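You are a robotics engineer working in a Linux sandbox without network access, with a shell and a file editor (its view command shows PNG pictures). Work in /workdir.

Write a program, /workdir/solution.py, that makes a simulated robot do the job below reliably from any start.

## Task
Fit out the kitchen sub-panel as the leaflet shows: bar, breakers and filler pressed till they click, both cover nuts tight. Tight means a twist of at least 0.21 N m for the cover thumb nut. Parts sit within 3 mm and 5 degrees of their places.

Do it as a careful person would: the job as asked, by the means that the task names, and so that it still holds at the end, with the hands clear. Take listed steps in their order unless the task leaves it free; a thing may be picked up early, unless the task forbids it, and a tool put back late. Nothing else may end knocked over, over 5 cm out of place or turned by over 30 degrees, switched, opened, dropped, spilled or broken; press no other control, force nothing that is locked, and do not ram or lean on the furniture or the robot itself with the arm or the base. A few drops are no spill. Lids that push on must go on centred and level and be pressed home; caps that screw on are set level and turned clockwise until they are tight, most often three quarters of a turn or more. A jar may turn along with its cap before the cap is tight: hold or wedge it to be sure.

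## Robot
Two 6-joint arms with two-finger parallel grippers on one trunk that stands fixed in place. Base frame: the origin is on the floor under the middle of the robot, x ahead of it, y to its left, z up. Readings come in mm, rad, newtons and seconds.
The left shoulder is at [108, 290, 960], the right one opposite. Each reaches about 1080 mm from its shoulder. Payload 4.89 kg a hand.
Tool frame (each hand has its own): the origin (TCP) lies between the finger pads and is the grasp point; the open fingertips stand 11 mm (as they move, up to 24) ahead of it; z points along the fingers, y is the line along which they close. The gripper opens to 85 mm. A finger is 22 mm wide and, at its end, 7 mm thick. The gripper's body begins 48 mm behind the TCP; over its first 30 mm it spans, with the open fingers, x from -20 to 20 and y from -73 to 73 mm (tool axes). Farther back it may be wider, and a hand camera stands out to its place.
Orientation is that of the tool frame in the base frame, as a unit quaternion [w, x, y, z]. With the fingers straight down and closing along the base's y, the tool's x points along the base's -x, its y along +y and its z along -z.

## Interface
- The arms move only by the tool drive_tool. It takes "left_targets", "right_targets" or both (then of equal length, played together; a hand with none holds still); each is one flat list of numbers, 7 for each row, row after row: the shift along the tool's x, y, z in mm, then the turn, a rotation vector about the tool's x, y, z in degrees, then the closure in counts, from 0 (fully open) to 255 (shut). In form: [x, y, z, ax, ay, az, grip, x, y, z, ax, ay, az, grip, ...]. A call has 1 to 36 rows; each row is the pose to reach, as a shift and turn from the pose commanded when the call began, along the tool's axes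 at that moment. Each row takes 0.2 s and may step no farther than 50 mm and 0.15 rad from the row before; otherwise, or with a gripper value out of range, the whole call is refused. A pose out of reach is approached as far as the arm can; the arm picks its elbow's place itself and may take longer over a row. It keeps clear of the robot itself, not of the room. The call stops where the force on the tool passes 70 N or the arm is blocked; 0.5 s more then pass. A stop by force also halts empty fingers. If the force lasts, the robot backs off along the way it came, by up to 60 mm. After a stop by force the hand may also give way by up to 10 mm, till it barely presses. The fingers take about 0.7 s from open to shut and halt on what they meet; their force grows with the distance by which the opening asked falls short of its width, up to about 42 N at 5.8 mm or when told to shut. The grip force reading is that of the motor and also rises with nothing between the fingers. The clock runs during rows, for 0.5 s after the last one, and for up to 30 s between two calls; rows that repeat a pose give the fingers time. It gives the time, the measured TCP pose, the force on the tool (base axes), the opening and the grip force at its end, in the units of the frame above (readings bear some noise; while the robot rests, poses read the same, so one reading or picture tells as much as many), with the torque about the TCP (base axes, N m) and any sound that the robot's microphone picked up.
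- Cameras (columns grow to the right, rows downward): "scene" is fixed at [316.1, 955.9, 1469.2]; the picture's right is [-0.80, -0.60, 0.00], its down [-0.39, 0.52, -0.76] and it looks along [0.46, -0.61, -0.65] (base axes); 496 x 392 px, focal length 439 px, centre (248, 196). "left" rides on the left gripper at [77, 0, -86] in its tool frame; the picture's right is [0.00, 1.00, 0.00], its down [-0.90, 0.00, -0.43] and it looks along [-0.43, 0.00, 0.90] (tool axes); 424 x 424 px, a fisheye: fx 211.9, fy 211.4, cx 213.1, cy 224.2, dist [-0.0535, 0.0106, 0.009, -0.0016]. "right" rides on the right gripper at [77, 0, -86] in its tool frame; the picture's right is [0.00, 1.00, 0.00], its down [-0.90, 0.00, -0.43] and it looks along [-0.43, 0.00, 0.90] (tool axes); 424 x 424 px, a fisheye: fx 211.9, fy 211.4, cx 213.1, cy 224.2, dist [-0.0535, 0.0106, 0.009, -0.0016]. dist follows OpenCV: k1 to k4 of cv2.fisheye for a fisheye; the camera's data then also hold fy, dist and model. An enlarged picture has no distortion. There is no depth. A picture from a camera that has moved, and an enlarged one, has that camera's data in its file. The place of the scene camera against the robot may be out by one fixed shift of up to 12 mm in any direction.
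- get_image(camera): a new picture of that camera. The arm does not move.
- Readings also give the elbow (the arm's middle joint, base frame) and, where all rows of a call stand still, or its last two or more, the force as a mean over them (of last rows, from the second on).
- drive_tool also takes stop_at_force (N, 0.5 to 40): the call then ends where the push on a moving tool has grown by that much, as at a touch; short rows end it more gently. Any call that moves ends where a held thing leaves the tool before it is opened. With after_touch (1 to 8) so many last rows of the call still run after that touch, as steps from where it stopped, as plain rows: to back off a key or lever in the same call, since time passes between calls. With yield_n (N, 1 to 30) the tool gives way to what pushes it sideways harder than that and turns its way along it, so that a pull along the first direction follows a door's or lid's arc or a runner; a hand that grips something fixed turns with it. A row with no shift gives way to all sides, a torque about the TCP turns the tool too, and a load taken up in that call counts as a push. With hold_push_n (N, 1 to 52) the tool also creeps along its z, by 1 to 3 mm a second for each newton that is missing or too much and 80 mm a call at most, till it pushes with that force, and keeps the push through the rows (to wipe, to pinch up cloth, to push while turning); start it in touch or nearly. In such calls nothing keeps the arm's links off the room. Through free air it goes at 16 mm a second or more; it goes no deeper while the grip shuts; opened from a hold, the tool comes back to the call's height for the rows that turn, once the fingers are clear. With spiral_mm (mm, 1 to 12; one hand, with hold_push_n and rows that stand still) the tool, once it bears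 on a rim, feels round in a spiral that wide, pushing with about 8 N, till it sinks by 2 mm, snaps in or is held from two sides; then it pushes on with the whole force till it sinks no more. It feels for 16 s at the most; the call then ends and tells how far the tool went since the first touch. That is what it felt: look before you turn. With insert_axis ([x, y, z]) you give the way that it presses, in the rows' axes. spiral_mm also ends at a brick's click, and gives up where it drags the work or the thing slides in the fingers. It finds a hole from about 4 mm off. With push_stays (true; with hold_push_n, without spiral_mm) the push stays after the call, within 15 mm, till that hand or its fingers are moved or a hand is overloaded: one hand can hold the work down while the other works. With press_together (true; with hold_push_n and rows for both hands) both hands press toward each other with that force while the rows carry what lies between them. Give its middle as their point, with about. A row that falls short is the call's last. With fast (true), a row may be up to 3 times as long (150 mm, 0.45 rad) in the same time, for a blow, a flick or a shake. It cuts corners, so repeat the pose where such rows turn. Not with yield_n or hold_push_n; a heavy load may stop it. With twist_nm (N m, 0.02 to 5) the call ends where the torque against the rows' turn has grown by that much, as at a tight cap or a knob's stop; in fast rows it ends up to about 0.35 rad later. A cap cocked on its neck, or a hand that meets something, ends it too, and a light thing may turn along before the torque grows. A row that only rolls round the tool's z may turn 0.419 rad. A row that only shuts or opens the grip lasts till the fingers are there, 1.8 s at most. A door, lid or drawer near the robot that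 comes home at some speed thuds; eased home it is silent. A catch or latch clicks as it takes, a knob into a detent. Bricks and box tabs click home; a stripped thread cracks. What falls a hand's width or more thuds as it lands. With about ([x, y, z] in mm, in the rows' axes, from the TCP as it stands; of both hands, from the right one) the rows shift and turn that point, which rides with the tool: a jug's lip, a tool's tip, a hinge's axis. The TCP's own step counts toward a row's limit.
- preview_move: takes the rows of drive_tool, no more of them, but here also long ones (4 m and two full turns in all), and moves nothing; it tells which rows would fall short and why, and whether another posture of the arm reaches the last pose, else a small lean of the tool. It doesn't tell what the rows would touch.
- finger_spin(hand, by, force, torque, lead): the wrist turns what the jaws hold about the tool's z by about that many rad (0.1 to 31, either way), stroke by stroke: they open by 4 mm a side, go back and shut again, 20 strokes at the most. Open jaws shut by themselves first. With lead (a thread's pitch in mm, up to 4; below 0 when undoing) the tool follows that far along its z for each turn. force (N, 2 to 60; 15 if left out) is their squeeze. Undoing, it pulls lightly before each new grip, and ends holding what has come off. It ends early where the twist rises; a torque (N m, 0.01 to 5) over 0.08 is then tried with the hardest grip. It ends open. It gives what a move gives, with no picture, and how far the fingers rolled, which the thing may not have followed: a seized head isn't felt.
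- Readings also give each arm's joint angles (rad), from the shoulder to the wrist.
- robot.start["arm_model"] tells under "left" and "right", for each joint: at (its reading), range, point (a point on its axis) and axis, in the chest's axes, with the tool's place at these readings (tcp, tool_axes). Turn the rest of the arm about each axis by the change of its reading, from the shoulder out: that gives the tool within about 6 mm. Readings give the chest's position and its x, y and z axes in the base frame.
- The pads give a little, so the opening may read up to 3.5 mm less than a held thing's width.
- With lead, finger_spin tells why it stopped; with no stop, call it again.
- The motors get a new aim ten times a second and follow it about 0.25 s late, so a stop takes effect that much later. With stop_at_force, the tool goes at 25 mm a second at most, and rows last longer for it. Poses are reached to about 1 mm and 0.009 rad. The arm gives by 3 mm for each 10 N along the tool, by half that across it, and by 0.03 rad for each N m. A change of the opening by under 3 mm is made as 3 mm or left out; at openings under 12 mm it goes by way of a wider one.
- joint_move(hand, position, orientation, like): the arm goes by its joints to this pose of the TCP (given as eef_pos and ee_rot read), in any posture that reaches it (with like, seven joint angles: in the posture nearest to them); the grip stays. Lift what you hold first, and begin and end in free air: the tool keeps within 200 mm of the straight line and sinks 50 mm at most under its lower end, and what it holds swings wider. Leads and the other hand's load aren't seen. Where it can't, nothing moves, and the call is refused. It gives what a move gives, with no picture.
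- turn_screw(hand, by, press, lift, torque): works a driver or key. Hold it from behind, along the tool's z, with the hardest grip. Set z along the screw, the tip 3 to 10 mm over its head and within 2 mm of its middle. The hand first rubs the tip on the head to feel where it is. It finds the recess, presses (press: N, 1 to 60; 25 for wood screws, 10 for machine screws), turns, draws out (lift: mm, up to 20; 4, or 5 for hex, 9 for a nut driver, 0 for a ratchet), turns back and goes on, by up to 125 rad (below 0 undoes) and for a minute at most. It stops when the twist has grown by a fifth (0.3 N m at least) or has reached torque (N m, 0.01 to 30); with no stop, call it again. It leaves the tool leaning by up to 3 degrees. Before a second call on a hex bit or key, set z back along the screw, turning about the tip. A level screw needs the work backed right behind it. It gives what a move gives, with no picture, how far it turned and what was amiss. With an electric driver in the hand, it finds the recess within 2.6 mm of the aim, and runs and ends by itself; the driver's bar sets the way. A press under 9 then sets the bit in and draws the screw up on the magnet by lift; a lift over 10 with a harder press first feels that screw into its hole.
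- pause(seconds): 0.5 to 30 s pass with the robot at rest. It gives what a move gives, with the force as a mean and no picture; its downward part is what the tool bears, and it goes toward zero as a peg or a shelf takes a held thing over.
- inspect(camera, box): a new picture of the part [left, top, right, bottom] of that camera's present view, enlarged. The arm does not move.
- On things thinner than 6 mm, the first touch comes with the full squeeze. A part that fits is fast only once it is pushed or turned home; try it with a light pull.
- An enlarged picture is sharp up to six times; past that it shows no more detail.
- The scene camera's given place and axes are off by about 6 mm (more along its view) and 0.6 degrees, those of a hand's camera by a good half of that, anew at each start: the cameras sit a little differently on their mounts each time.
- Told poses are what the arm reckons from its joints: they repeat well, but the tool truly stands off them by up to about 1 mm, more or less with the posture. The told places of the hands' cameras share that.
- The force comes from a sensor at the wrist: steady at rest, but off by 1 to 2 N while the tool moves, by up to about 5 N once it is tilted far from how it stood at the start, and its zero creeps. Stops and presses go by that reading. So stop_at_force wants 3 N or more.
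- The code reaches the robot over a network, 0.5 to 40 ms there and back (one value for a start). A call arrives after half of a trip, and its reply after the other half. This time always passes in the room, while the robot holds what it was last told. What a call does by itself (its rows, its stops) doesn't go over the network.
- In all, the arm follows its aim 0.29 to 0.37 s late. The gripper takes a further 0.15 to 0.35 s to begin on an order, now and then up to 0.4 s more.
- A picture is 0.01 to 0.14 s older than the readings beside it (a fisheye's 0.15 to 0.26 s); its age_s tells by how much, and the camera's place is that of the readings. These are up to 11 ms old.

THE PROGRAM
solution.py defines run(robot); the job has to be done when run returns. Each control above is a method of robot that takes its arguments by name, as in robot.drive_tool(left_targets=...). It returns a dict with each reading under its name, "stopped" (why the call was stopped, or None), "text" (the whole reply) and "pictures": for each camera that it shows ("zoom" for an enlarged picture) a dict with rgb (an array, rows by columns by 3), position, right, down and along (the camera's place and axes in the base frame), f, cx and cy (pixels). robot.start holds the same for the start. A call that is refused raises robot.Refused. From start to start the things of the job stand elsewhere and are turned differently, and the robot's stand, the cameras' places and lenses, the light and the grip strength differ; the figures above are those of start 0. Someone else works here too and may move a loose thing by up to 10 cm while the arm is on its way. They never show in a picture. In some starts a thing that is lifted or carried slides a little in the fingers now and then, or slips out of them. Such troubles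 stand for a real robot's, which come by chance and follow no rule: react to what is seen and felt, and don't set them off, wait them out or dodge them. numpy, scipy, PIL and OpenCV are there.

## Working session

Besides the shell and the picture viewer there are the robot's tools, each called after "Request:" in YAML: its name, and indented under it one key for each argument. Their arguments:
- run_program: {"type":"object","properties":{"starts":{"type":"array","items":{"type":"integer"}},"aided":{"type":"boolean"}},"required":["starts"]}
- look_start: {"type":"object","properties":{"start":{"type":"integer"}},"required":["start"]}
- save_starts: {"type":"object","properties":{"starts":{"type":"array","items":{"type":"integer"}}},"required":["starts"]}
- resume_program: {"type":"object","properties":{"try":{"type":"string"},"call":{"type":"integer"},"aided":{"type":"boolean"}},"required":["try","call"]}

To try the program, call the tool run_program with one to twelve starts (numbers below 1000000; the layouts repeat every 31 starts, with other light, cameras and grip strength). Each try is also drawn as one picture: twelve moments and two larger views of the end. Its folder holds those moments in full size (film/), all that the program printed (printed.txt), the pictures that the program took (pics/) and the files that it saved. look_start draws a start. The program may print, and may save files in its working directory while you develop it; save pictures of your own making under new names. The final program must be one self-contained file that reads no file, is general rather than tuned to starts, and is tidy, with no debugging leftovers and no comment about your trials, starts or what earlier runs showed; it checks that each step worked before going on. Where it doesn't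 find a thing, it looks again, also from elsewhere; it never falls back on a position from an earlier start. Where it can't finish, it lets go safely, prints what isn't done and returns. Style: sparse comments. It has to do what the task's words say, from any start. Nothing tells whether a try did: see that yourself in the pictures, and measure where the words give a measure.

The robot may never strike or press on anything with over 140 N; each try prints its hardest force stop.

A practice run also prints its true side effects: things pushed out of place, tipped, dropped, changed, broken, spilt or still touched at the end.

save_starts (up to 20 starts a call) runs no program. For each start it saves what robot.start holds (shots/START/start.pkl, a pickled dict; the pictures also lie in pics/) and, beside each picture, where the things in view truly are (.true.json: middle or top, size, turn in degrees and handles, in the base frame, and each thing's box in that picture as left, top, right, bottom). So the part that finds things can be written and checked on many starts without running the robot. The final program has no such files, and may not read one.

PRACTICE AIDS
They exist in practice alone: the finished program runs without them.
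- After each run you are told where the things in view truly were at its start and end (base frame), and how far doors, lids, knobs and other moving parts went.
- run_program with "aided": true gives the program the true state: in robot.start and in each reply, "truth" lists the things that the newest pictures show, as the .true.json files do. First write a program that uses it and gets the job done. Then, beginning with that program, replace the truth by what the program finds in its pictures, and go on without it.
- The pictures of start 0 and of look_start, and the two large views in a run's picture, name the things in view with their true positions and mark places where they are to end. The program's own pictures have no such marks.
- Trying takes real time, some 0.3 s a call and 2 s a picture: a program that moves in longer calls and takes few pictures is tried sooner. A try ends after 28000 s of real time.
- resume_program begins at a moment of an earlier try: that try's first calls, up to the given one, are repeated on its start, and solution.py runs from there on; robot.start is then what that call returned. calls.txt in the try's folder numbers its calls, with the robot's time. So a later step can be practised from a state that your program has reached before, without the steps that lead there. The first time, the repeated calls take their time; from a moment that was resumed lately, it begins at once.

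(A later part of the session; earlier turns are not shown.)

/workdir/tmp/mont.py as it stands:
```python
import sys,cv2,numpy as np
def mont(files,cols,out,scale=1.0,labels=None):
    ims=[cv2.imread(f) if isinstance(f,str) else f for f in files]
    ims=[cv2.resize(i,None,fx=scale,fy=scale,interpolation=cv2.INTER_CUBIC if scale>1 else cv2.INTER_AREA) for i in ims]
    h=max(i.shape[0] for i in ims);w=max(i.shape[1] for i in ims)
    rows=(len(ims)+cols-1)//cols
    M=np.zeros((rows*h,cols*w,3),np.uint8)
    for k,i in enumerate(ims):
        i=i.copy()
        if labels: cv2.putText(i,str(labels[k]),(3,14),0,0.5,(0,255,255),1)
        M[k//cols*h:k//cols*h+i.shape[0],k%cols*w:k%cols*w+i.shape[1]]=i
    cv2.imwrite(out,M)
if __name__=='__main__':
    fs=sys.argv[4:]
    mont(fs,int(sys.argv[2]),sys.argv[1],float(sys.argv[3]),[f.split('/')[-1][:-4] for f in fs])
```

Request:
run_program:
  starts: [0]
  aided: true

```text
start 0: the program ran to its end; ended at 2 s after 7 calls; force stops 0; side effects: none; picture: runs/003_start0/film.png
truly, at the start (base frame, mm): sub-panel box middle [857.0, 359.0, 791.0], turned -90.0 degrees; sub-panel cover middle [812.0, 653.0, 780.0], turned 0.0 degrees; forty amp breaker middle [804.0, 5.0, 788.0], turned -90.0 degrees; ground fault breaker middle [713.0, 171.0, 766.0], turned 26.0 degrees; twenty amp breaker middle [661.0, 272.0, 788.0], turned 0.0 degrees; fifteen amp breaker middle [805.0, 80.0, 788.0], turned -90.0 degrees; ground fault breaker middle [805.0, 160.0, 788.0], turned -90.0 degrees; twenty amp breaker middle [629.0, 178.0, 766.0], turned 180.0 degrees; twenty amp breaker middle [699.0, -17.0, 788.0], turned -90.0 degrees; fifteen amp breaker middle [713.0, 44.0, 766.0], turned 46.0 degrees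; neutral bar middle [684.0, 448.0, 760.0], turned -5.0 degrees; cover thumb nut middle [1009.0, 110.0, 762.0], turned 177.0 degrees; filler plate middle [693.0, 521.0, 769.0], turned -90.0 degrees; cover thumb nut middle [909.0, 4.0, 762.0], turned -90.0 degrees; folded orange t-shirt middle [804.0, -231.0, 774.0], turned -89.0 degrees; folded orange t-shirt middle [813.0, -229.0, 754.0], turned -91.0 degrees
truly, at the end (base frame, mm): sub-panel box middle [857.0, 359.0, 791.0], turned -90.0 degrees; sub-panel cover middle [812.0, 653.0, 780.0], turned 0.0 degrees; forty amp breaker middle [804.0, 5.0, 788.0], turned -90.0 degrees; ground fault breaker middle [713.0, 171.0, 766.0], turned 26.0 degrees; twenty amp breaker middle [661.0, 272.0, 788.0], turned 0.0 degrees; fifteen amp breaker middle [805.0, 80.0, 788.0], turned -90.0 degrees; ground fault breaker middle [805.0, 160.0, 788.0], turned -90.0 degrees; twenty amp breaker middle [629.0, 178.0, 766.0], turned 180.0 degrees; twenty amp breaker middle [699.0, -17.0, 788.0], turned -90.0 degrees; fifteen amp breaker middle [713.0, 44.0, 766.0], turned 46.0 degrees; neutral bar middle [684.0, 448.0, 760.0], turned -5.0 degrees; cover thumb nut middle [1009.0, 110.0, 762.0], turned 177.0 degrees; filler plate middle [693.0, 521.0, 769.0], turned -90.0 degrees; cover thumb nut middle [909.0, 4.0, 762.0], turned -90.0 degrees; panel layout board middle [899.0, 359.0, 755.0], turned -90.0 degrees; sub-panel leaflet middle [1063.0, 358.0, 887.0], turned -90.0 degrees
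16, 0.0, 0.976, 0.001]
left_force: [-0.4, -0.6, 0.7]
left_ft_torque: [0.07, -0.01, 0.07]
left_grip_width: 85.2
left_gripper_force: 0.0
left_joint angles: [-0.117, 0.374, 0.0, 1.45, 2.258, 1.524, -0.106]
left_elbow: [215.1, 431.1, 1356.0]
right_eef_pos: [559.8, -21.4, 1036.7]
right_ee_rot: [-0.001, 0.001, 1.0, 0.0]
right_force: [0.1, -0.4, -0.1]
right_ft_torque: [0.04, 0.02, 0.01]
right_grip_width: 85.2
right_gripper_force: 0.1
right_joint angles: [0.461, 0.34, 0.0, 1.442, 1.78, 1.569, 0.463]
right_elbow: [183.9, -351.3, 1360.9]
chest position: [0.1, 0.0, 960.1]
chest axes: [[1.0, 0.0, 0.0], [0.0, 1.0, 0.0], [0.0, 0.0, 1.0]]
taken
{'position': array([ 694. ,  360.3, 1125. ]), 'right': array([-0.0019,  1.    ,  0.0016]), 'down': array([6.355e-01, 1.000e-04, 7.721e-01]), 'along': array([ 0.7721,  0.0025, -0.6355]), 'f': 211.9, 'cx': 213.1, 'cy': 224.2, 'fy': 211.4, 'dist': array([-0.0535,  0.0106,  0.009 , -0.0016]), 'model': 'fisheye', 'age_s': 0.208}
1.58 times; it has an f, cx and cy of its own
{'position': array([ 694. ,  360.3, 1125. ]), 'right': array([-0.0019,  1.    ,  0.0016]), 'down': array([6.355e-01, 1.000e-04, 7.721e-01]), 'along': array([ 0.7721,  0.0025, -0.6355]), 'f': 335.0, 'cx': 207.0, 'cy': 234.8, 'age_s': 0.218, 'rgb': (424, 424, 3)}
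3.34 times; it has an f, cx and cy of its own
{'position': array([ 694. ,  360.4, 1125. ]), 'right': array([-0.0019,  1.    ,  0.0016]), 'down': array([6.355e-01, 1.000e-04, 7.721e-01]), 'along': array([ 0.7721,  0.0025, -0.6355]), 'f': 708.2, 'cx': 417.1, 'cy': 383.1, 'age_s': 0.205, 'rgb': (424, 424, 3)}
3.35 times; it has an f, cx and cy of its own
{'position': array([ 694. ,  360.4, 1125. ]), 'right': array([-0.0019,  1.    ,  0.0016]), 'down': array([6.355e-01, 1.000e-04, 7.721e-01]), 'along': array([ 0.7721,  0.0025, -0.6355]), 'f': 710.5, 'cx': 11.2, 'cy': 383.0, 'age_s': 0.215, 'rgb': (424, 424, 3)}
3.43 times; it has an f, cx and cy of its own
{'position': array([ 694. ,  360.4, 1125. ]), 'right': array([-0.0019,  1.    ,  0.0016]), 'down': array([6.355e-01, 1.000e-04, 7.721e-01]), 'along': array([ 0.7721,  0.0025, -0.6355]), 'f': 726.0, 'cx': 416.9, 'cy': 94.1, 'age_s': 0.225, 'rgb': (424, 424, 3)}
3.44 times; it has an f, cx and cy of its own
{'position': array([ 694. ,  360.4, 1125. ]), 'right': array([-0.0019,  1.    ,  0.0016]), 'down': array([6.355e-01, 1.000e-04, 7.721e-01]), 'along': array([ 0.7721,  0.0025, -0.6355]), 'f': 729.2, 'cx': 11.0, 'cy': 94.1, 'age_s': 0.212, 'rgb': (424, 424, 3)}
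```

```bash
cd /workdir; ls -R runs/003_start0; cat runs/003_start0/calls.txt; head -c 5000 runs/003_start0/printed.txt | tail -c 2600; python3 tmp/mont.py tmp/m.png 3 1.5 runs/003_start0/pics/*.png
```

```text
runs/003_start0:
calls.txt
film
film.png
pics
printed.txt
solution.py

runs/003_start0/film:
00_0s.png
01_0s.png
02_0s.png
03_0s.png
04_0s.png
05_0s.png
06_2s.png
07_2s.png
08_2s.png
09_2s.png
10_2s.png
11_2s.png

runs/003_start0/pics:
000_left.json
000_left.png
000_right.json
000_right.png
000_scene.json
000_scene.png
002_left.json
002_left.png
003_zoom.json
003_zoom.png
004_zoom.json
004_zoom.png
005_zoom.json
005_zoom.png
006_zoom.json
006_zoom.png
007_zoom.json
007_zoom.png
1 2.3 s joint_move
2 2.3 s get_image
3 2.3 s inspect
4 2.3 s inspect
5 2.3 s inspect
6 2.3 s inspect
7 2.4 s inspect
41.0, 767.0]}]
['Refused', 'start']
time: 2.3
left_eef_pos: [799.5, 360.6, 1080.5]
left_ee_rot: [0.216, 0.0, 0.976, 0.001]
left_force: [-0.4, -0.6, 0.7]
left_ft_torque: [0.07, -0.01, 0.07]
left_grip_width: 85.2
left_gripper_force: 0.0
left_joint angles: [-0.117, 0.374, 0.0, 1.45, 2.258, 1.524, -0.106]
left_elbow: [215.1, 431.1, 1356.0]
right_eef_pos: [559.8, -21.4, 1036.7]
right_ee_rot: [-0.001, 0.001, 1.0, 0.0]
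right_force: [0.1, -0.4, -0.1]
right_ft_torque: [0.04, 0.02, 0.01]
right_grip_width: 85.2
right_gripper_force: 0.1
right_joint angles: [0.461, 0.34, 0.0, 1.442, 1.78, 1.569, 0.463]
right_elbow: [183.9, -351.3, 1360.9]
chest position: [0.1, 0.0, 960.1]
chest axes: [[1.0, 0.0, 0.0], [0.0, 1.0, 0.0], [0.0, 0.0, 1.0]]
taken
{'position': array([ 694. ,  360.3, 1125. ]), 'right': array([-0.0019,  1.    ,  0.0016]), 'down': array([6.355e-01, 1.000e-04, 7.721e-01]), 'along': array([ 0.7721,  0.0025, -0.6355]), 'f': 211.9, 'cx': 213.1, 'cy': 224.2, 'fy': 211.4, 'dist': array([-0.0535,  0.0106,  0.009 , -0.0016]), 'model': 'fisheye', 'age_s': 0.208}
1.58 times; it has an f, cx and cy of its own
{'position': array([ 694. ,  360.3, 1125. ]), 'right': array([-0.0019,  1.    ,  0.0016]), 'down': array([6.355e-01, 1.000e-04, 7.721e-01]), 'along': array([ 0.7721,  0.0025, -0.6355]), 'f': 335.0, 'cx': 207.0, 'cy': 234.8, 'age_s': 0.218, 'rgb': (424, 424, 3)}
3.34 times; it has an f, cx and cy of its own
{'position': array([ 694. ,  360.4, 1125. ]), 'right': array([-0.0019,  1.    ,  0.0016]), 'down': array([6.355e-01, 1.000e-04, 7.721e-01]), 'along': array([ 0.7721,  0.0025, -0.6355]), 'f': 708.2, 'cx': 417.1, 'cy': 383.1, 'age_s': 0.205, 'rgb': (424, 424, 3)}
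3.35 times; it has an f, cx and cy of its own
{'position': array([ 694. ,  360.4, 1125. ]), 'right': array([-0.0019,  1.    ,  0.0016]), 'down': array([6.355e-01, 1.000e-04, 7.721e-01]), 'along': array([ 0.7721,  0.0025, -0.6355]), 'f': 710.5, 'cx': 11.2, 'cy': 383.0, 'age_s': 0.215, 'rgb': (424, 424, 3)}
3.43 times; it has an f, cx and cy of its own
{'position': array([ 694. ,  360.4, 1125. ]), 'right': array([-0.0019,  1.    ,  0.0016]), 'down': array([6.355e-01, 1.000e-04, 7.721e-01]), 'along': array([ 0.7721,  0.0025, -0.6355]), 'f': 726.0, 'cx': 416.9, 'cy': 94.1, 'age_s': 0.225, 'rgb': (424, 424, 3)}
3.44 times; it has an f, cx and cy of its own
{'position': array([ 694. ,  360.4, 1125. ]), 'right': array([-0.0019,  1.    ,  0.0016]), 'down': array([6.355e-01, 1.000e-04, 7.721e-01]), 'along': array([ 0.7721,  0.0025, -0.6355]), 'f': 729.2, 'cx': 11.0, 'cy': 94.1, 'age_s': 0.212, 'rgb': (424, 424, 3)}
```

View /workdir/tmp/m.png

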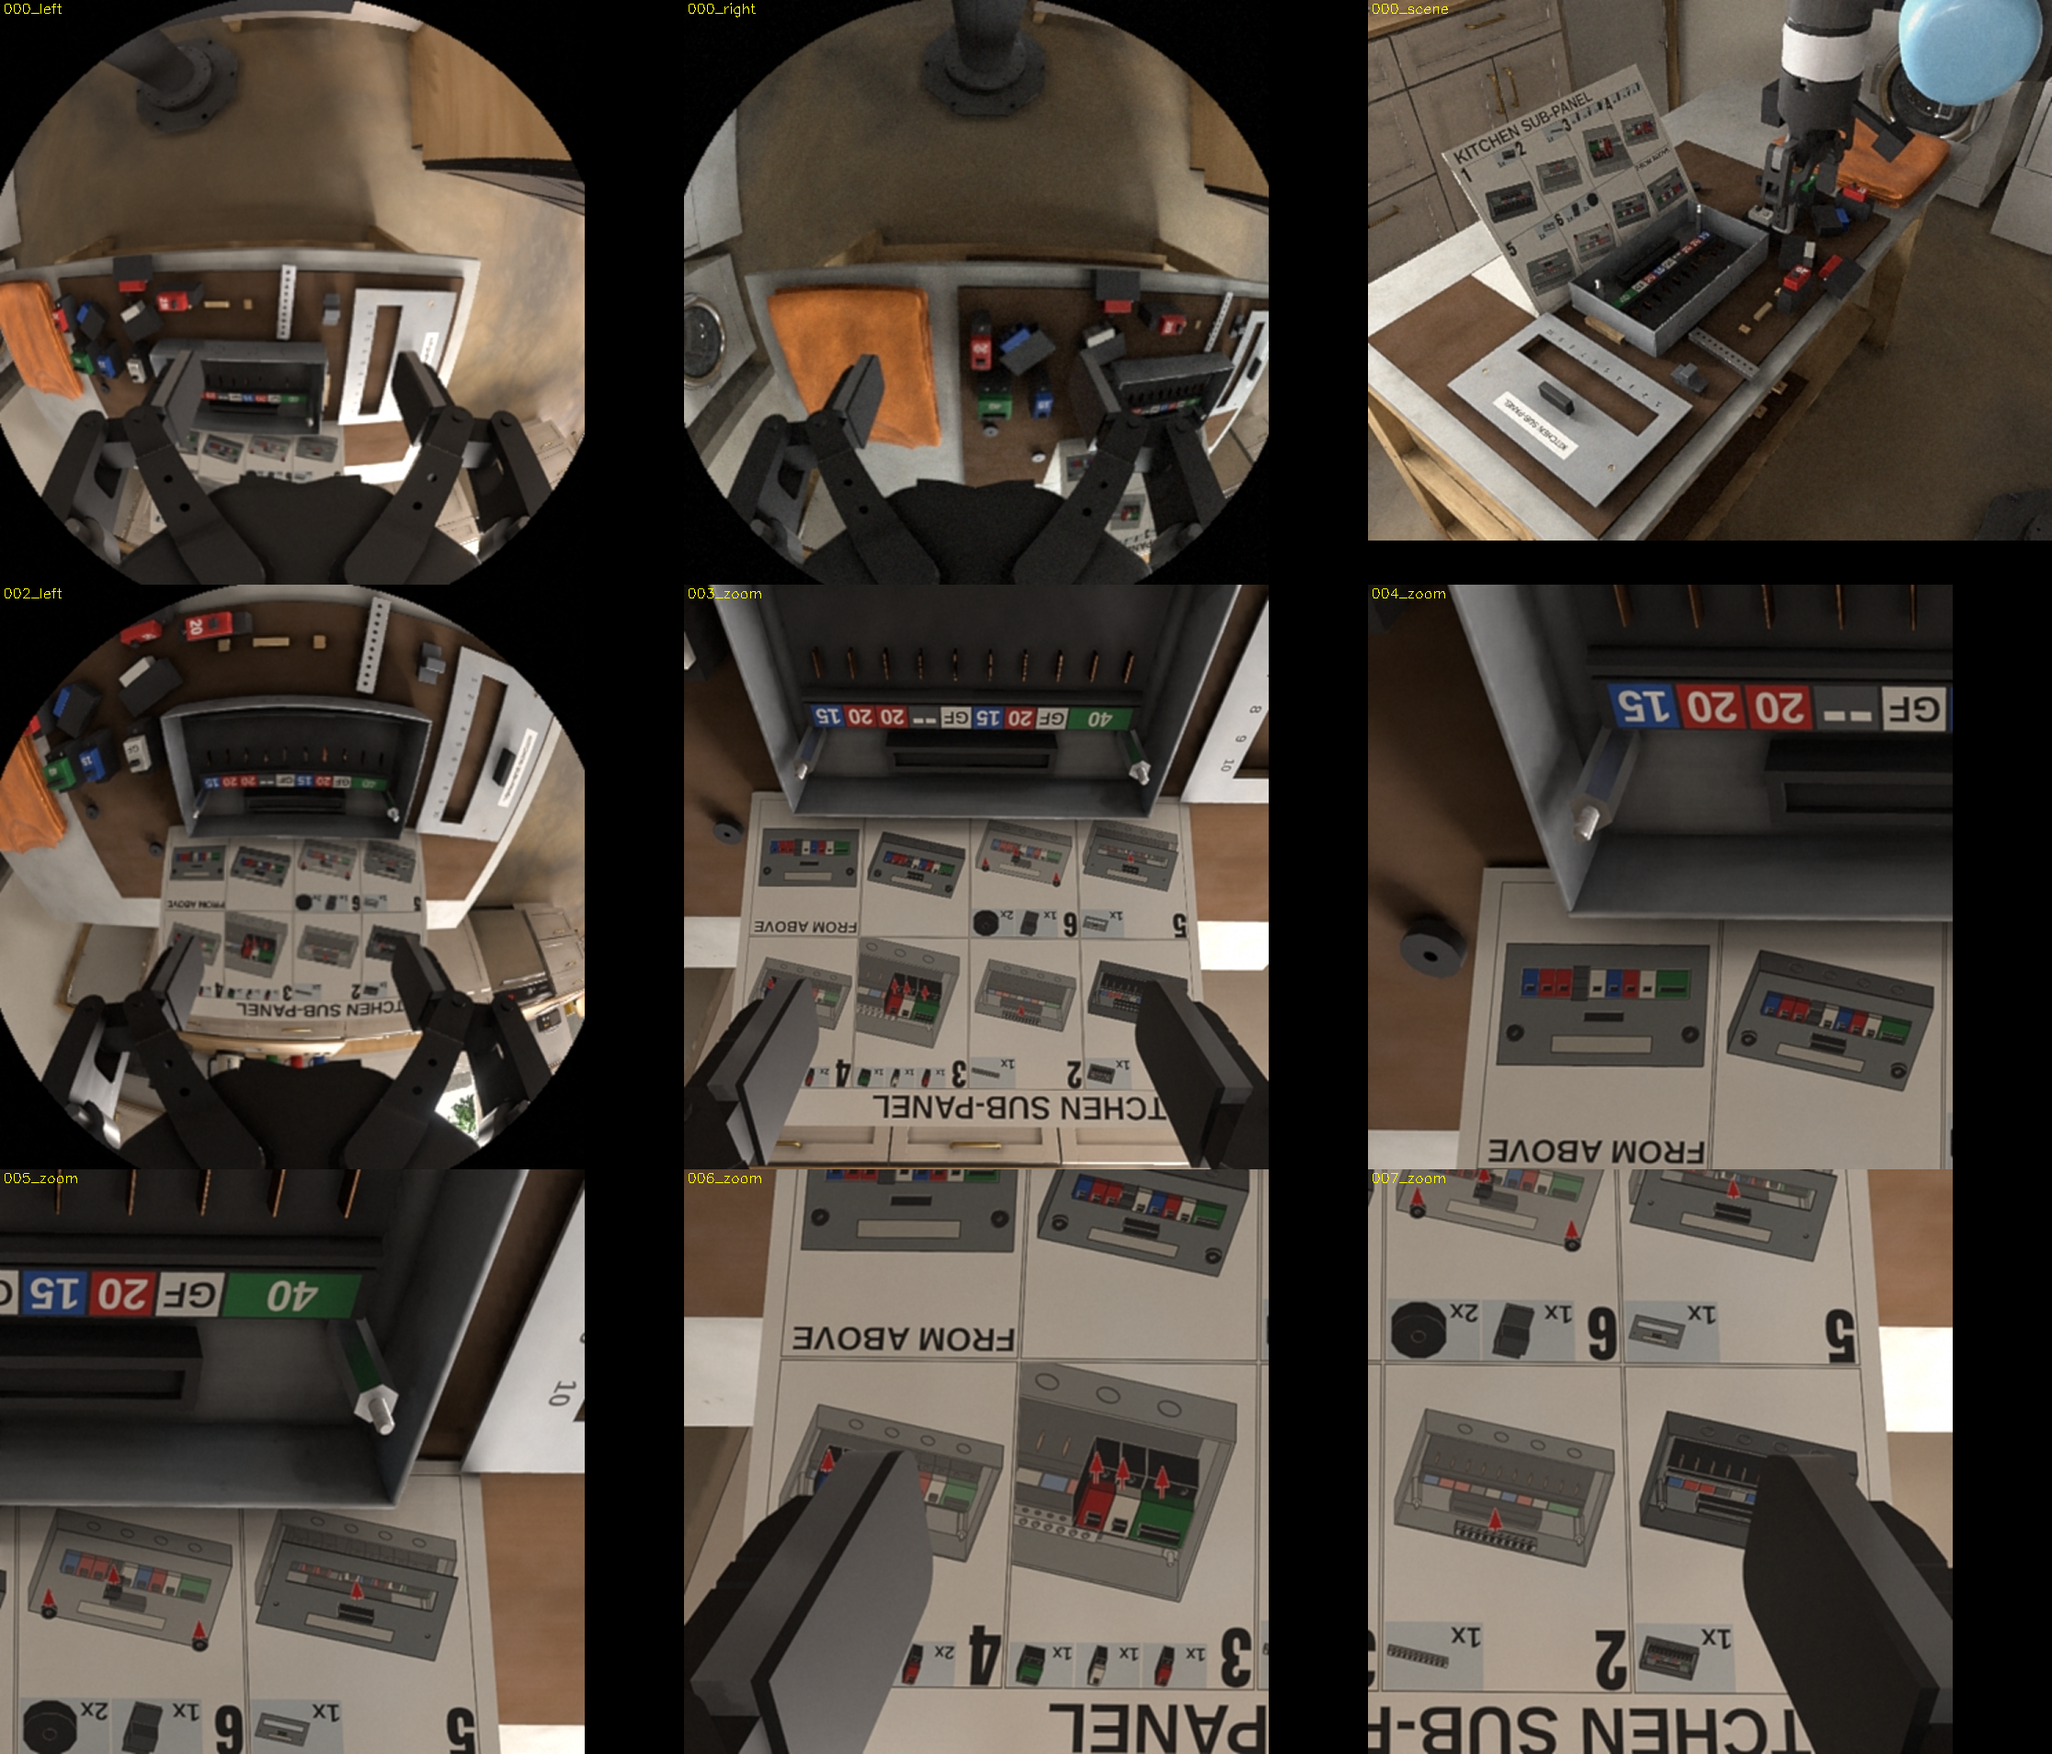

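View /workdir/runs/003_start0/film.png

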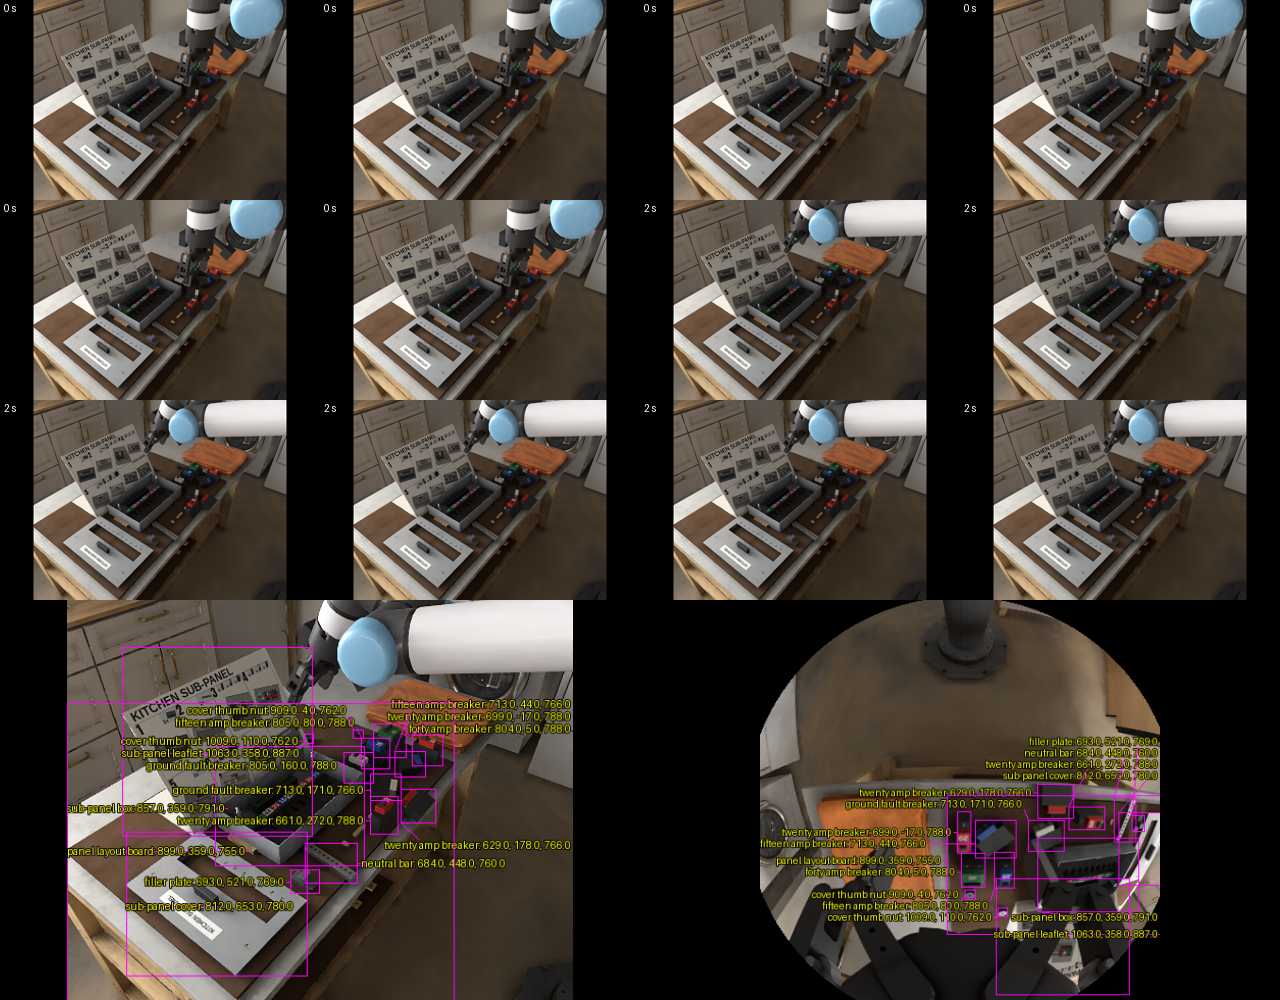

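```bash
cd /workdir; cat > solution.py <<'E'
import numpy as np, cv2
from scipy.spatial.transform import Rotation as Rot
def quat(R):
    x,y,z,w=Rot.from_matrix(R).as_quat(); return [w,x,y,z]
DOWN=np.diag([-1.,1,-1])
def proj(p,P):
    d=np.asarray(P,float)-p['position']
    x,y,z=d@p['right'],d@p['down'],d@p['along']
    r=np.hypot(x,y);th=np.arctan2(r,z);k=p['dist']
    td=th*(1+k[0]*th**2+k[1]*th**4+k[2]*th**6+k[3]*th**8)
    return p['cx']+p['f']*td*x/r,p['cy']+p['fy']*td*y/r
def run(robot):
    R=Rot.from_euler('y',-40,degrees=True).as_matrix()@DOWN
    r=robot.joint_move(hand='left',position=[900,360,1000],orientation=quat(R))
    r=robot.get_image(camera='left'); p=r['pictures']['left']
    for t in r['truth']:
        if 'leaf' in t['name'] or 'board' in t['name']: print(t)
    for z,x in((940,1085),(820,1025)):
      for y in (500,405,310,215):
        u,v=proj(p,[x,y,z]); s=42
        robot.inspect(camera='left',box=[u-s,v-s,u+s,v+s])
E
```

```text
(no output)
```

Request:
run_program:
  starts: [0]
  aided: true

```text
start 0: the program ran to its end; ended at 2 s after 10 calls; force stops 0; side effects: none; picture: runs/004_start0/film.png
truly, at the start (base frame, mm): sub-panel box middle [857.0, 359.0, 791.0], turned -90.0 degrees; sub-panel cover middle [812.0, 653.0, 780.0], turned 0.0 degrees; forty amp breaker middle [804.0, 5.0, 788.0], turned -90.0 degrees; ground fault breaker middle [713.0, 171.0, 766.0], turned 26.0 degrees; twenty amp breaker middle [661.0, 272.0, 788.0], turned 0.0 degrees; fifteen amp breaker middle [805.0, 80.0, 788.0], turned -90.0 degrees; ground fault breaker middle [805.0, 160.0, 788.0], turned -90.0 degrees; twenty amp breaker middle [629.0, 178.0, 766.0], turned 180.0 degrees; twenty amp breaker middle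 [699.0, -17.0, 788.0], turned -90.0 degrees; fifteen amp breaker middle [713.0, 44.0, 766.0], turned 46.0 degrees; neutral bar middle [684.0, 448.0, 760.0], turned -5.0 degrees; cover thumb nut middle [1009.0, 110.0, 762.0], turned 177.0 degrees; filler plate middle [693.0, 521.0, 769.0], turned -90.0 degrees; cover thumb nut middle [909.0, 4.0, 762.0], turned -90.0 degrees; folded orange t-shirt middle [804.0, -231.0, 774.0], turned -89.0 degrees; folded orange t-shirt middle [813.0, -229.0, 754.0], turned -91.0 degrees
truly, at the end (base frame, mm): sub-panel box middle [857.0, 359.0, 791.0], turned -90.0 degrees; sub-panel cover middle [812.0, 653.0, 780.0], turned 0.0 degrees; forty amp breaker middle [804.0, 5.0, 788.0], turned -90.0 degrees; ground fault breaker middle [713.0, 171.0, 766.0], turned 26.0 degrees; twenty amp breaker middle [661.0, 272.0, 788.0], turned 0.0 degrees; fifteen amp breaker middle [805.0, 80.0, 788.0], turned -90.0 degrees; ground fault breaker middle [805.0, 160.0, 788.0], turned -90.0 degrees; twenty amp breaker middle [629.0, 178.0, 766.0], turned 180.0 degrees; twenty amp breaker middle [699.0, -17.0, 788.0], turned -90.0 degrees; fifteen amp breaker middle [713.0, 44.0, 766.0], turned 46.0 degrees; neutral bar middle [684.0, 448.0, 760.0], turned -5.0 degrees; cover thumb nut middle [1009.0, 110.0, 762.0], turned 177.0 degrees; filler plate middle [693.0, 521.0, 769.0], turned -90.0 degrees; cover thumb nut middle [909.0, 4.0, 762.0], turned -90.0 degrees; sub-panel leaflet middle [1063.0, 358.0, 887.0], turned -90.0 degrees; panel layout board middle [899.0, 359.0, 755.0], turned -90.0 degrees
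{'name': 'sub-panel leaflet', 'centre': [1063.0, 358.0, 887.0], 'size': [420.0, 193.0, 265.0], 'yaw': -90.0, 'tilt': 0, 'foot_top_z': [754.0, 1019.0]}
{'name': 'panel layout board', 'centre': [899.0, 359.0, 755.0], 'size': [820.0, 535.0, 21.0], 'yaw': -90.0, 'tilt': 0, 'foot_top_z': [745.0, 766.0]}
```

```bash
cd /workdir; python3 -c "
import sys,glob,cv2; sys.path.insert(0,'tmp')
from mont import mont
fs=sorted(glob.glob('runs/004_start0/pics/*zoom.png'))
mont([cv2.imread(f)[::-1,::-1] for f in fs],4,'tmp/m.png',1.1)
"
```

```text
(no output)
```

View /workdir/tmp/m.png

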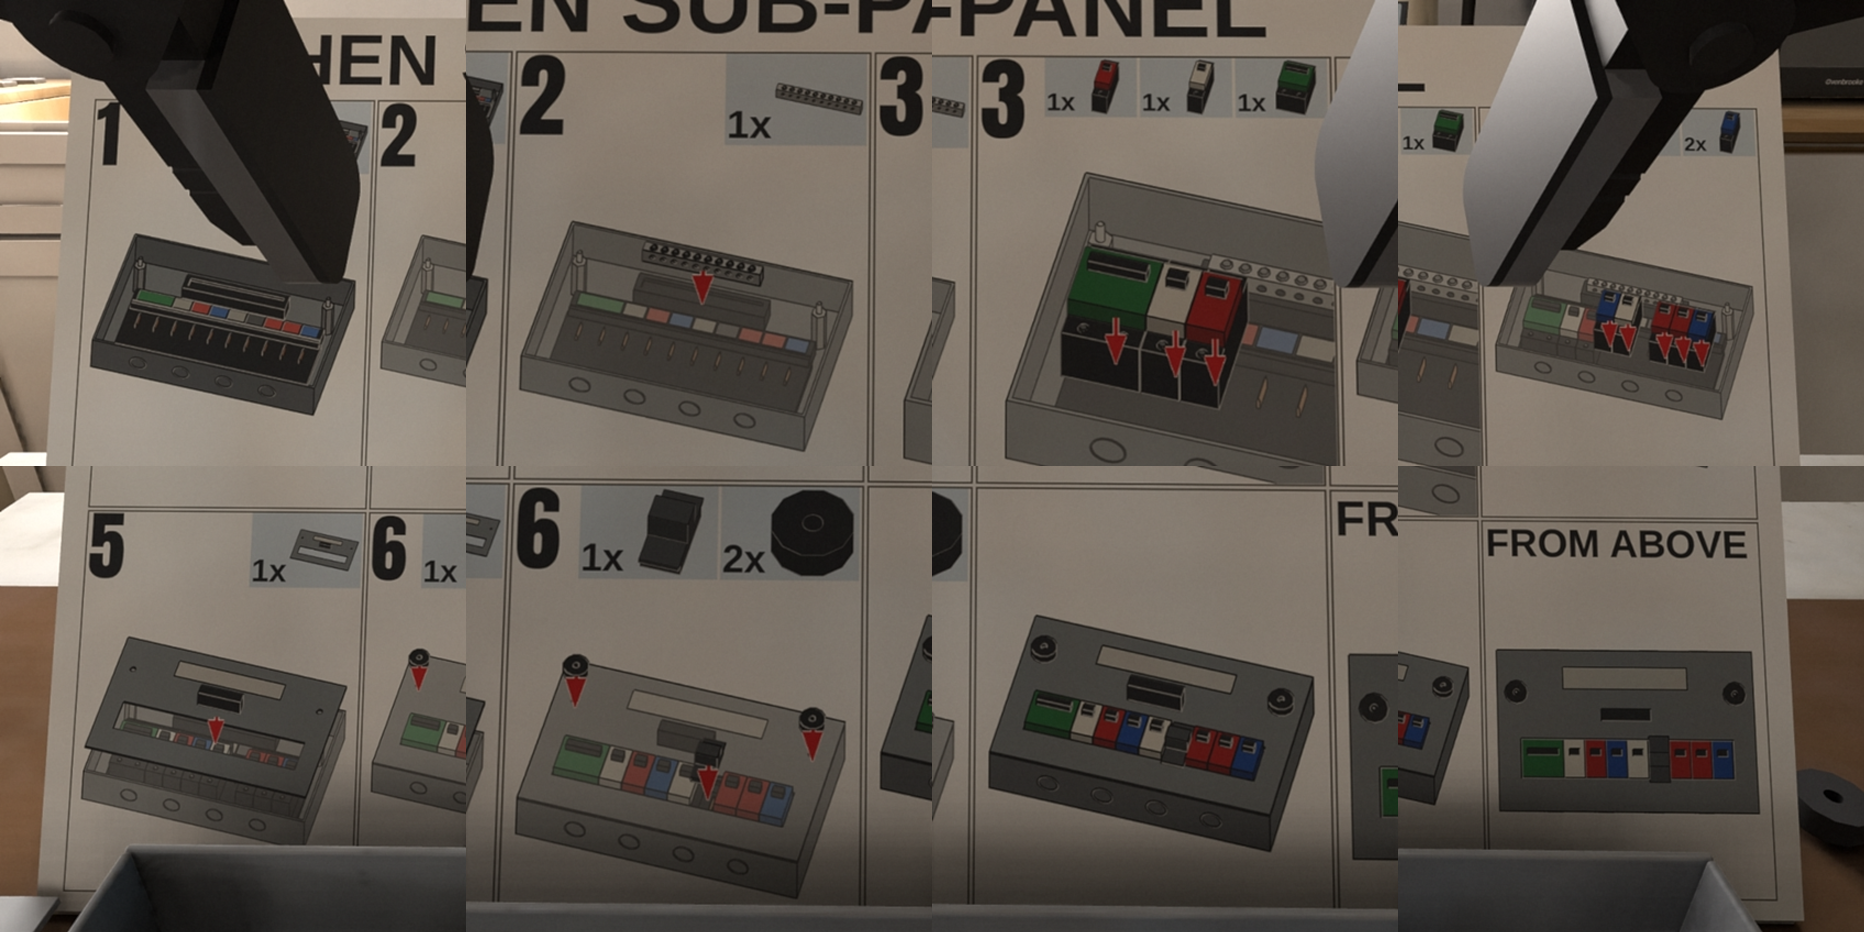

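```bash
cd /workdir; cat > tmp/lay.py <<'E'
import json,pickle,numpy as np
def things(i):
    th={}
    for c in ['scene','left','right']:
        for t in json.load(open(f'/workdir/shots/{i}/pics/000_{c}.true.json'))['things']:
            th[(t['name'],tuple(t['centre']))]=t
    return list(th.values())
if __name__=='__main__':
  sh={'forty':'40','groun':'GF','twent':'20','fifte':'15','neutr':'BAR','cover':'nut','fille':'FIL'}
  for i in range(31):
    T=things(i); b=[t for t in T if t['name']=='sub-panel box'][0]
    s=[];n=0
    for t in T:
        k=sh.get(t['name'][:5])
        if not k: continue
        n+=1
        c=np.array(t['centre'])-[b['centre'][0],b['centre'][1],754]
        if t['tilt']==0 and abs(t['yaw']-b['yaw'])<=1 and k not in('nut','BAR'): continue
        if k=='nut' and t['tilt']==0: s.append(f"n({c[0]:.0f},{c[1]:.0f},{c[2]:.0f})"); continue
        s.append(f"{k}({c[0]:.0f},{c[1]:.0f},{c[2]:.0f} y{t['yaw']:.0f} t{t['tilt']})")
    print(i,n,' '.join(s))
E
python3 tmp/lay.py
cat > solution.py <<'E'
import numpy as np, cv2
from scipy.spatial.transform import Rotation as Rot
def quat(R):
    x,y,z,w=Rot.from_matrix(R).as_quat(); return [w,x,y,z]
DOWN=np.diag([-1.,1,-1])
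def proj(p,P):
    d=np.asarray(P,float)-p['position']
    x,y,z=d@p['right'],d@p['down'],d@p['along']
    r=np.hypot(x,y);th=np.arctan2(r,z);k=p['dist']
    td=th*(1+k[0]*th**2+k[1]*th**4+k[2]*th**6+k[3]*th**8)
    return p['cx']+p['f']*td*x/r,p['cy']+p['fy']*td*y/r
def look(robot,pos,pitch,yaw,pts,s):
    R=Rot.from_euler('z',yaw,degrees=True).as_matrix()@Rot.from_euler('y',pitch,degrees=True).as_matrix()@DOWN
    r=robot.joint_move(hand='left',position=pos,orientation=quat(R))
    p=robot.get_image(camera='left')['pictures']['left']
    for P in pts:
        u,v=proj(p,P)
        robot.inspect(camera='left',box=[u-s,v-s,u+s,v+s])
def run(robot):
    look(robot,[690,470,900],0,0,[[684,448,760],[693,521,769]],55)
    look(robot,[690,520,880],-20,-80,[[684,448,760],[693,521,769]],55)
    look(robot,[690,200,900],0,0,[[713,171,766],[661,272,788],[629,178,766]],55)
    look(robot,[690,260,900],-20,-80,[[713,171,766],[661,272,788],[629,178,766]],55)
    look(robot,[790,60,900],0,0,[[804,5,788],[805,80,788]],55)
E
```

```text
0 12 GF(-144,-188,12 y26 t90) 20(-196,-87,34 y0 t0) 20(-228,-181,12 y180 t72) 15(-144,-315,12 y46 t90) BAR(-173,89,6 y-5 t90) n(152,-249,8) n(52,-355,8)
1 12 GF(-204,-149,12 y173 t90) 20(-174,-265,12 y84 t90) BAR(-189,18,11 y-59 t90) n(-154,-145,8) FIL(-186,135,12 y-119 t90) n(151,-357,8)
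2 12 20(-185,-153,12 y67 t90) BAR(-194,-31,11 y-123 t98) n(148,-307,8) FIL(-176,107,12 y-173 t90) n(54,-355,8)
3 12 GF(-179,-179,12 y-87 t90) 15(-211,-81,13 y180 t88) BAR(-155,61,11 y-120 t92) n(55,-290,8) n(153,-262,8)
4 12 GF(-201,-171,12 y105 t90) 20(-127,-245,12 y22 t90) 20(-197,-363,12 y-175 t90) BAR(-163,-41,14 y-40 t85) n(156,-336,8) FIL(-172,127,12 y131 t90) n(-193,-218,8)
5 12 GF(-193,-140,12 y-95 t90) 20(-195,-373,12 y62 t90) BAR(-155,45,12 y62 t90) n(-201,-205,8) n(55,-355,8)
6 12 20(-214,-40,12 y172 t90) 15(-165,-158,12 y125 t90) BAR(-149,-27,11 y108 t90) n(61,-288,8) FIL(-135,132,12 y165 t90) n(-218,-283,8)
7 12 GF(-201,-214,12 y169 t90) 20(-225,-119,12 y-178 t90) BAR(-171,31,14 y-102 t90) n(-139,-157,8) FIL(-156,132,12 y132 t90) n(48,-356,8)
8 12 GF(-167,-158,12 y-45 t90) 20(-228,-84,12 y-175 t90) BAR(-155,60,11 y72 t90) n(57,-290,8) n(57,-355,8)
9 12 GF(-154,-180,12 y108 t90) 20(-225,-250,12 y174 t90) BAR(-141,63,10 y-107 t55) n(-212,-70,8) n(54,-355,8)
10 12 GF(-140,-119,12 y-8 t90) BAR(-177,-44,14 y174 t89) n(51,-291,8) FIL(-163,137,12 y170 t90) n(149,-263,8)
11 12 GF(-178,-183,12 y-74 t90) 20(-156,-327,12 y100 t90) BAR(-183,-5,13 y-136 t97) n(54,-291,8) FIL(-201,74,12 y152 t90) n(53,-356,8)
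12 12 GF(-192,-196,12 y170 t90) 15(-153,-255,12 y127 t90) 20(-145,-142,12 y-3 t90) BAR(-184,21,13 y119 t74) n(60,-289,8) FIL(-184,143,12 y-111 t90) n(61,-354,8)
13 12 GF(-156,-164,12 y38 t90) 20(-182,-270,12 y-89 t90) BAR(-140,-37,6 y-102 t90) n(55,-290,8) FIL(-178,108,12 y144 t90) n(55,-355,8)
14 12 GF(-144,-207,12 y-93 t90) 20(-151,-316,12 y-81 t90) GF(-130,-123,12 y164 t90) BAR(-204,-40,6 y-78 t90) n(55,-290,8) FIL(-187,134,12 y-113 t90) n(-222,-194,8)
15 12 GF(-156,-170,12 y-96 t90) 20(-163,-322,12 y80 t90) BAR(-155,69,6 y-68 t90) n(49,-291,8) n(48,-356,8)
16 12 GF(-137,-131,12 y2 t90) 20(-199,-326,12 y-61 t90) GF(-195,-181,12 y174 t90) 20(-122,-260,12 y172 t90) BAR(-196,20,6 y93 t90) n(55,-290,8) FIL(-143,8,12 y-117 t90) n(54,-355,8)
17 12 GF(-179,-155,12 y17 t90) 20(-166,-376,12 y-101 t90) BAR(-186,45,10 y-95 t118) n(64,-288,8) n(66,-353,8)
18 12 GF(-177,-197,12 y158 t90) BAR(-178,-58,11 y-8 t126) n(58,-290,8) FIL(-140,104,12 y134 t90) n(58,-355,8)
19 12 20(-201,-290,12 y113 t90) 20(-195,-128,12 y-107 t90) BAR(-152,-7,6 y88 t90) n(55,-290,8) FIL(-142,145,12 y145 t90) n(153,-338,8)
20 12 GF(-178,-154,12 y130 t90) BAR(-181,-26,13 y132 t83) n(50,-291,8) FIL(-187,87,12 y-147 t90) n(49,-356,8)
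21 12 40(-180,-146,25 y104 t90) GF(-222,-43,12 y175 t90) 20(-193,-330,12 y61 t90) 20(-145,-233,12 y106 t90) BAR(-170,-30,18 y-90 t0) n(55,-290,8) FIL(-135,147,12 y179 t90) n(54,-355,8)
22 12 GF(-198,-115,12 y-117 t90) GF(152,-341,12 y2 t90) BAR(-199,28,6 y71 t90) n(-169,-218,8) FIL(-193,123,12 y153 t90) nut(-240,-325,4 y-59 t90)
23 12 GF(-192,-184,12 y-127 t90) 20(-204,-101,12 y-121 t90) BAR(-141,-32,6 y83 t90) n(55,-290,8) FIL(-178,78,12 y160 t90) nut(-236,-284,2 y175 t34)
24 12 GF(-156,-152,12 y-47 t90) 20(-211,-95,12 y172 t90) 15(-232,-293,12 y-178 t90) 20(-161,-333,12 y-48 t90) BAR(-189,49,6 y-114 t90) n(52,-290,8) FIL(-124,160,12 y-167 t90) n(52,-355,8)
25 12 GF(-204,-164,12 y161 t90) 20(-227,-293,12 y-177 t90) GF(-140,-122,12 y126 t90) BAR(-172,-41,14 y14 t90) n(153,-258,8) FIL(-127,62,12 y-123 t90) n(54,-355,8)
26 12 15(-210,-272,12 y-86 t90) 20(-180,-143,12 y83 t90) BAR(-184,-14,13 y-112 t99) n(56,-290,8) FIL(-193,150,12 y-118 t90) n(-119,-249,8)
27 12 GF(-194,-157,12 y42 t90) 20(-170,-319,12 y109 t90) 20(-206,-381,12 y-179 t90) BAR(-172,2,14 y139 t90) n(56,-290,8) FIL(-205,152,12 y-106 t90) n(56,-355,8)
28 12 GF(-225,-192,12 y128 t90) 20(-207,-263,12 y94 t90) BAR(-194,-41,11 y-51 t86) n(44,-292,8) FIL(-130,61,12 y-157 t90) n(41,-357,8)
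29 12 BAR(-201,6,9 y66 t60) n(50,-291,8) FIL(-159,117,12 y-104 t90) n(-155,-155,8)
30 12 GF(-225,-236,13 y-180 t75) 15(-163,-150,12 y-85 t90) BAR(-177,-12,14 y-60 t99) n(55,-290,8) FIL(-175,123,12 y-162 t90) n(55,-355,8)
```

Request:
run_program:
  starts: [0]

```text
start 0: the program ran to its end; ended at 14 s after 22 calls; force stops 0; side effects: none; picture: runs/005_start0/film.png
truly, at the start (base frame, mm): sub-panel box middle [857.0, 359.0, 791.0], turned -90.0 degrees; sub-panel cover middle [812.0, 653.0, 780.0], turned 0.0 degrees; forty amp breaker middle [804.0, 5.0, 788.0], turned -90.0 degrees; ground fault breaker middle [713.0, 171.0, 766.0], turned 26.0 degrees; twenty amp breaker middle [661.0, 272.0, 788.0], turned 0.0 degrees; fifteen amp breaker middle [805.0, 80.0, 788.0], turned -90.0 degrees; ground fault breaker middle [805.0, 160.0, 788.0], turned -90.0 degrees; twenty amp breaker middle [629.0, 178.0, 766.0], turned 180.0 degrees; twenty amp breaker middle [699.0, -17.0, 788.0], turned -90.0 degrees; fifteen amp breaker middle [713.0, 44.0, 766.0], turned 46.0 degrees; neutral bar middle [684.0, 448.0, 760.0], turned -5.0 degrees; cover thumb nut middle [1009.0, 110.0, 762.0], turned 177.0 degrees; filler plate middle [693.0, 521.0, 769.0], turned -90.0 degrees; cover thumb nut middle [909.0, 4.0, 762.0], turned -90.0 degrees; folded orange t-shirt middle [804.0, -231.0, 774.0], turned -89.0 degrees; folded orange t-shirt middle [813.0, -229.0, 754.0], turned -91.0 degrees
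truly, at the end (base frame, mm): sub-panel box middle [857.0, 359.0, 791.0], turned -90.0 degrees; sub-panel cover middle [812.0, 653.0, 780.0], turned 0.0 degrees; forty amp breaker middle [804.0, 5.0, 788.0], turned -90.0 degrees; ground fault breaker middle [713.0, 171.0, 766.0], turned 26.0 degrees; twenty amp breaker middle [661.0, 272.0, 788.0], turned 0.0 degrees; fifteen amp breaker middle [805.0, 80.0, 788.0], turned -90.0 degrees; ground fault breaker middle [805.0, 160.0, 788.0], turned -90.0 degrees; twenty amp breaker middle [629.0, 178.0, 766.0], turned 180.0 degrees; twenty amp breaker middle [699.0, -17.0, 788.0], turned -90.0 degrees; fifteen amp breaker middle [713.0, 44.0, 766.0], turned 46.0 degrees; neutral bar middle [684.0, 448.0, 760.0], turned -5.0 degrees; cover thumb nut middle [1009.0, 110.0, 762.0], turned 177.0 degrees; filler plate middle [693.0, 521.0, 769.0], turned -90.0 degrees; cover thumb nut middle [909.0, 4.0, 762.0], turned -90.0 degrees; folded orange t-shirt middle [804.0, -231.0, 774.0], turned -89.0 degrees; folded orange t-shirt middle [813.0, -229.0, 754.0], turned -91.0 degrees
```

```bash
cd /workdir; python3 tmp/mont.py tmp/m.png 4 1 runs/005_start0/pics/*zoom.png
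```

```text
(no output)
```

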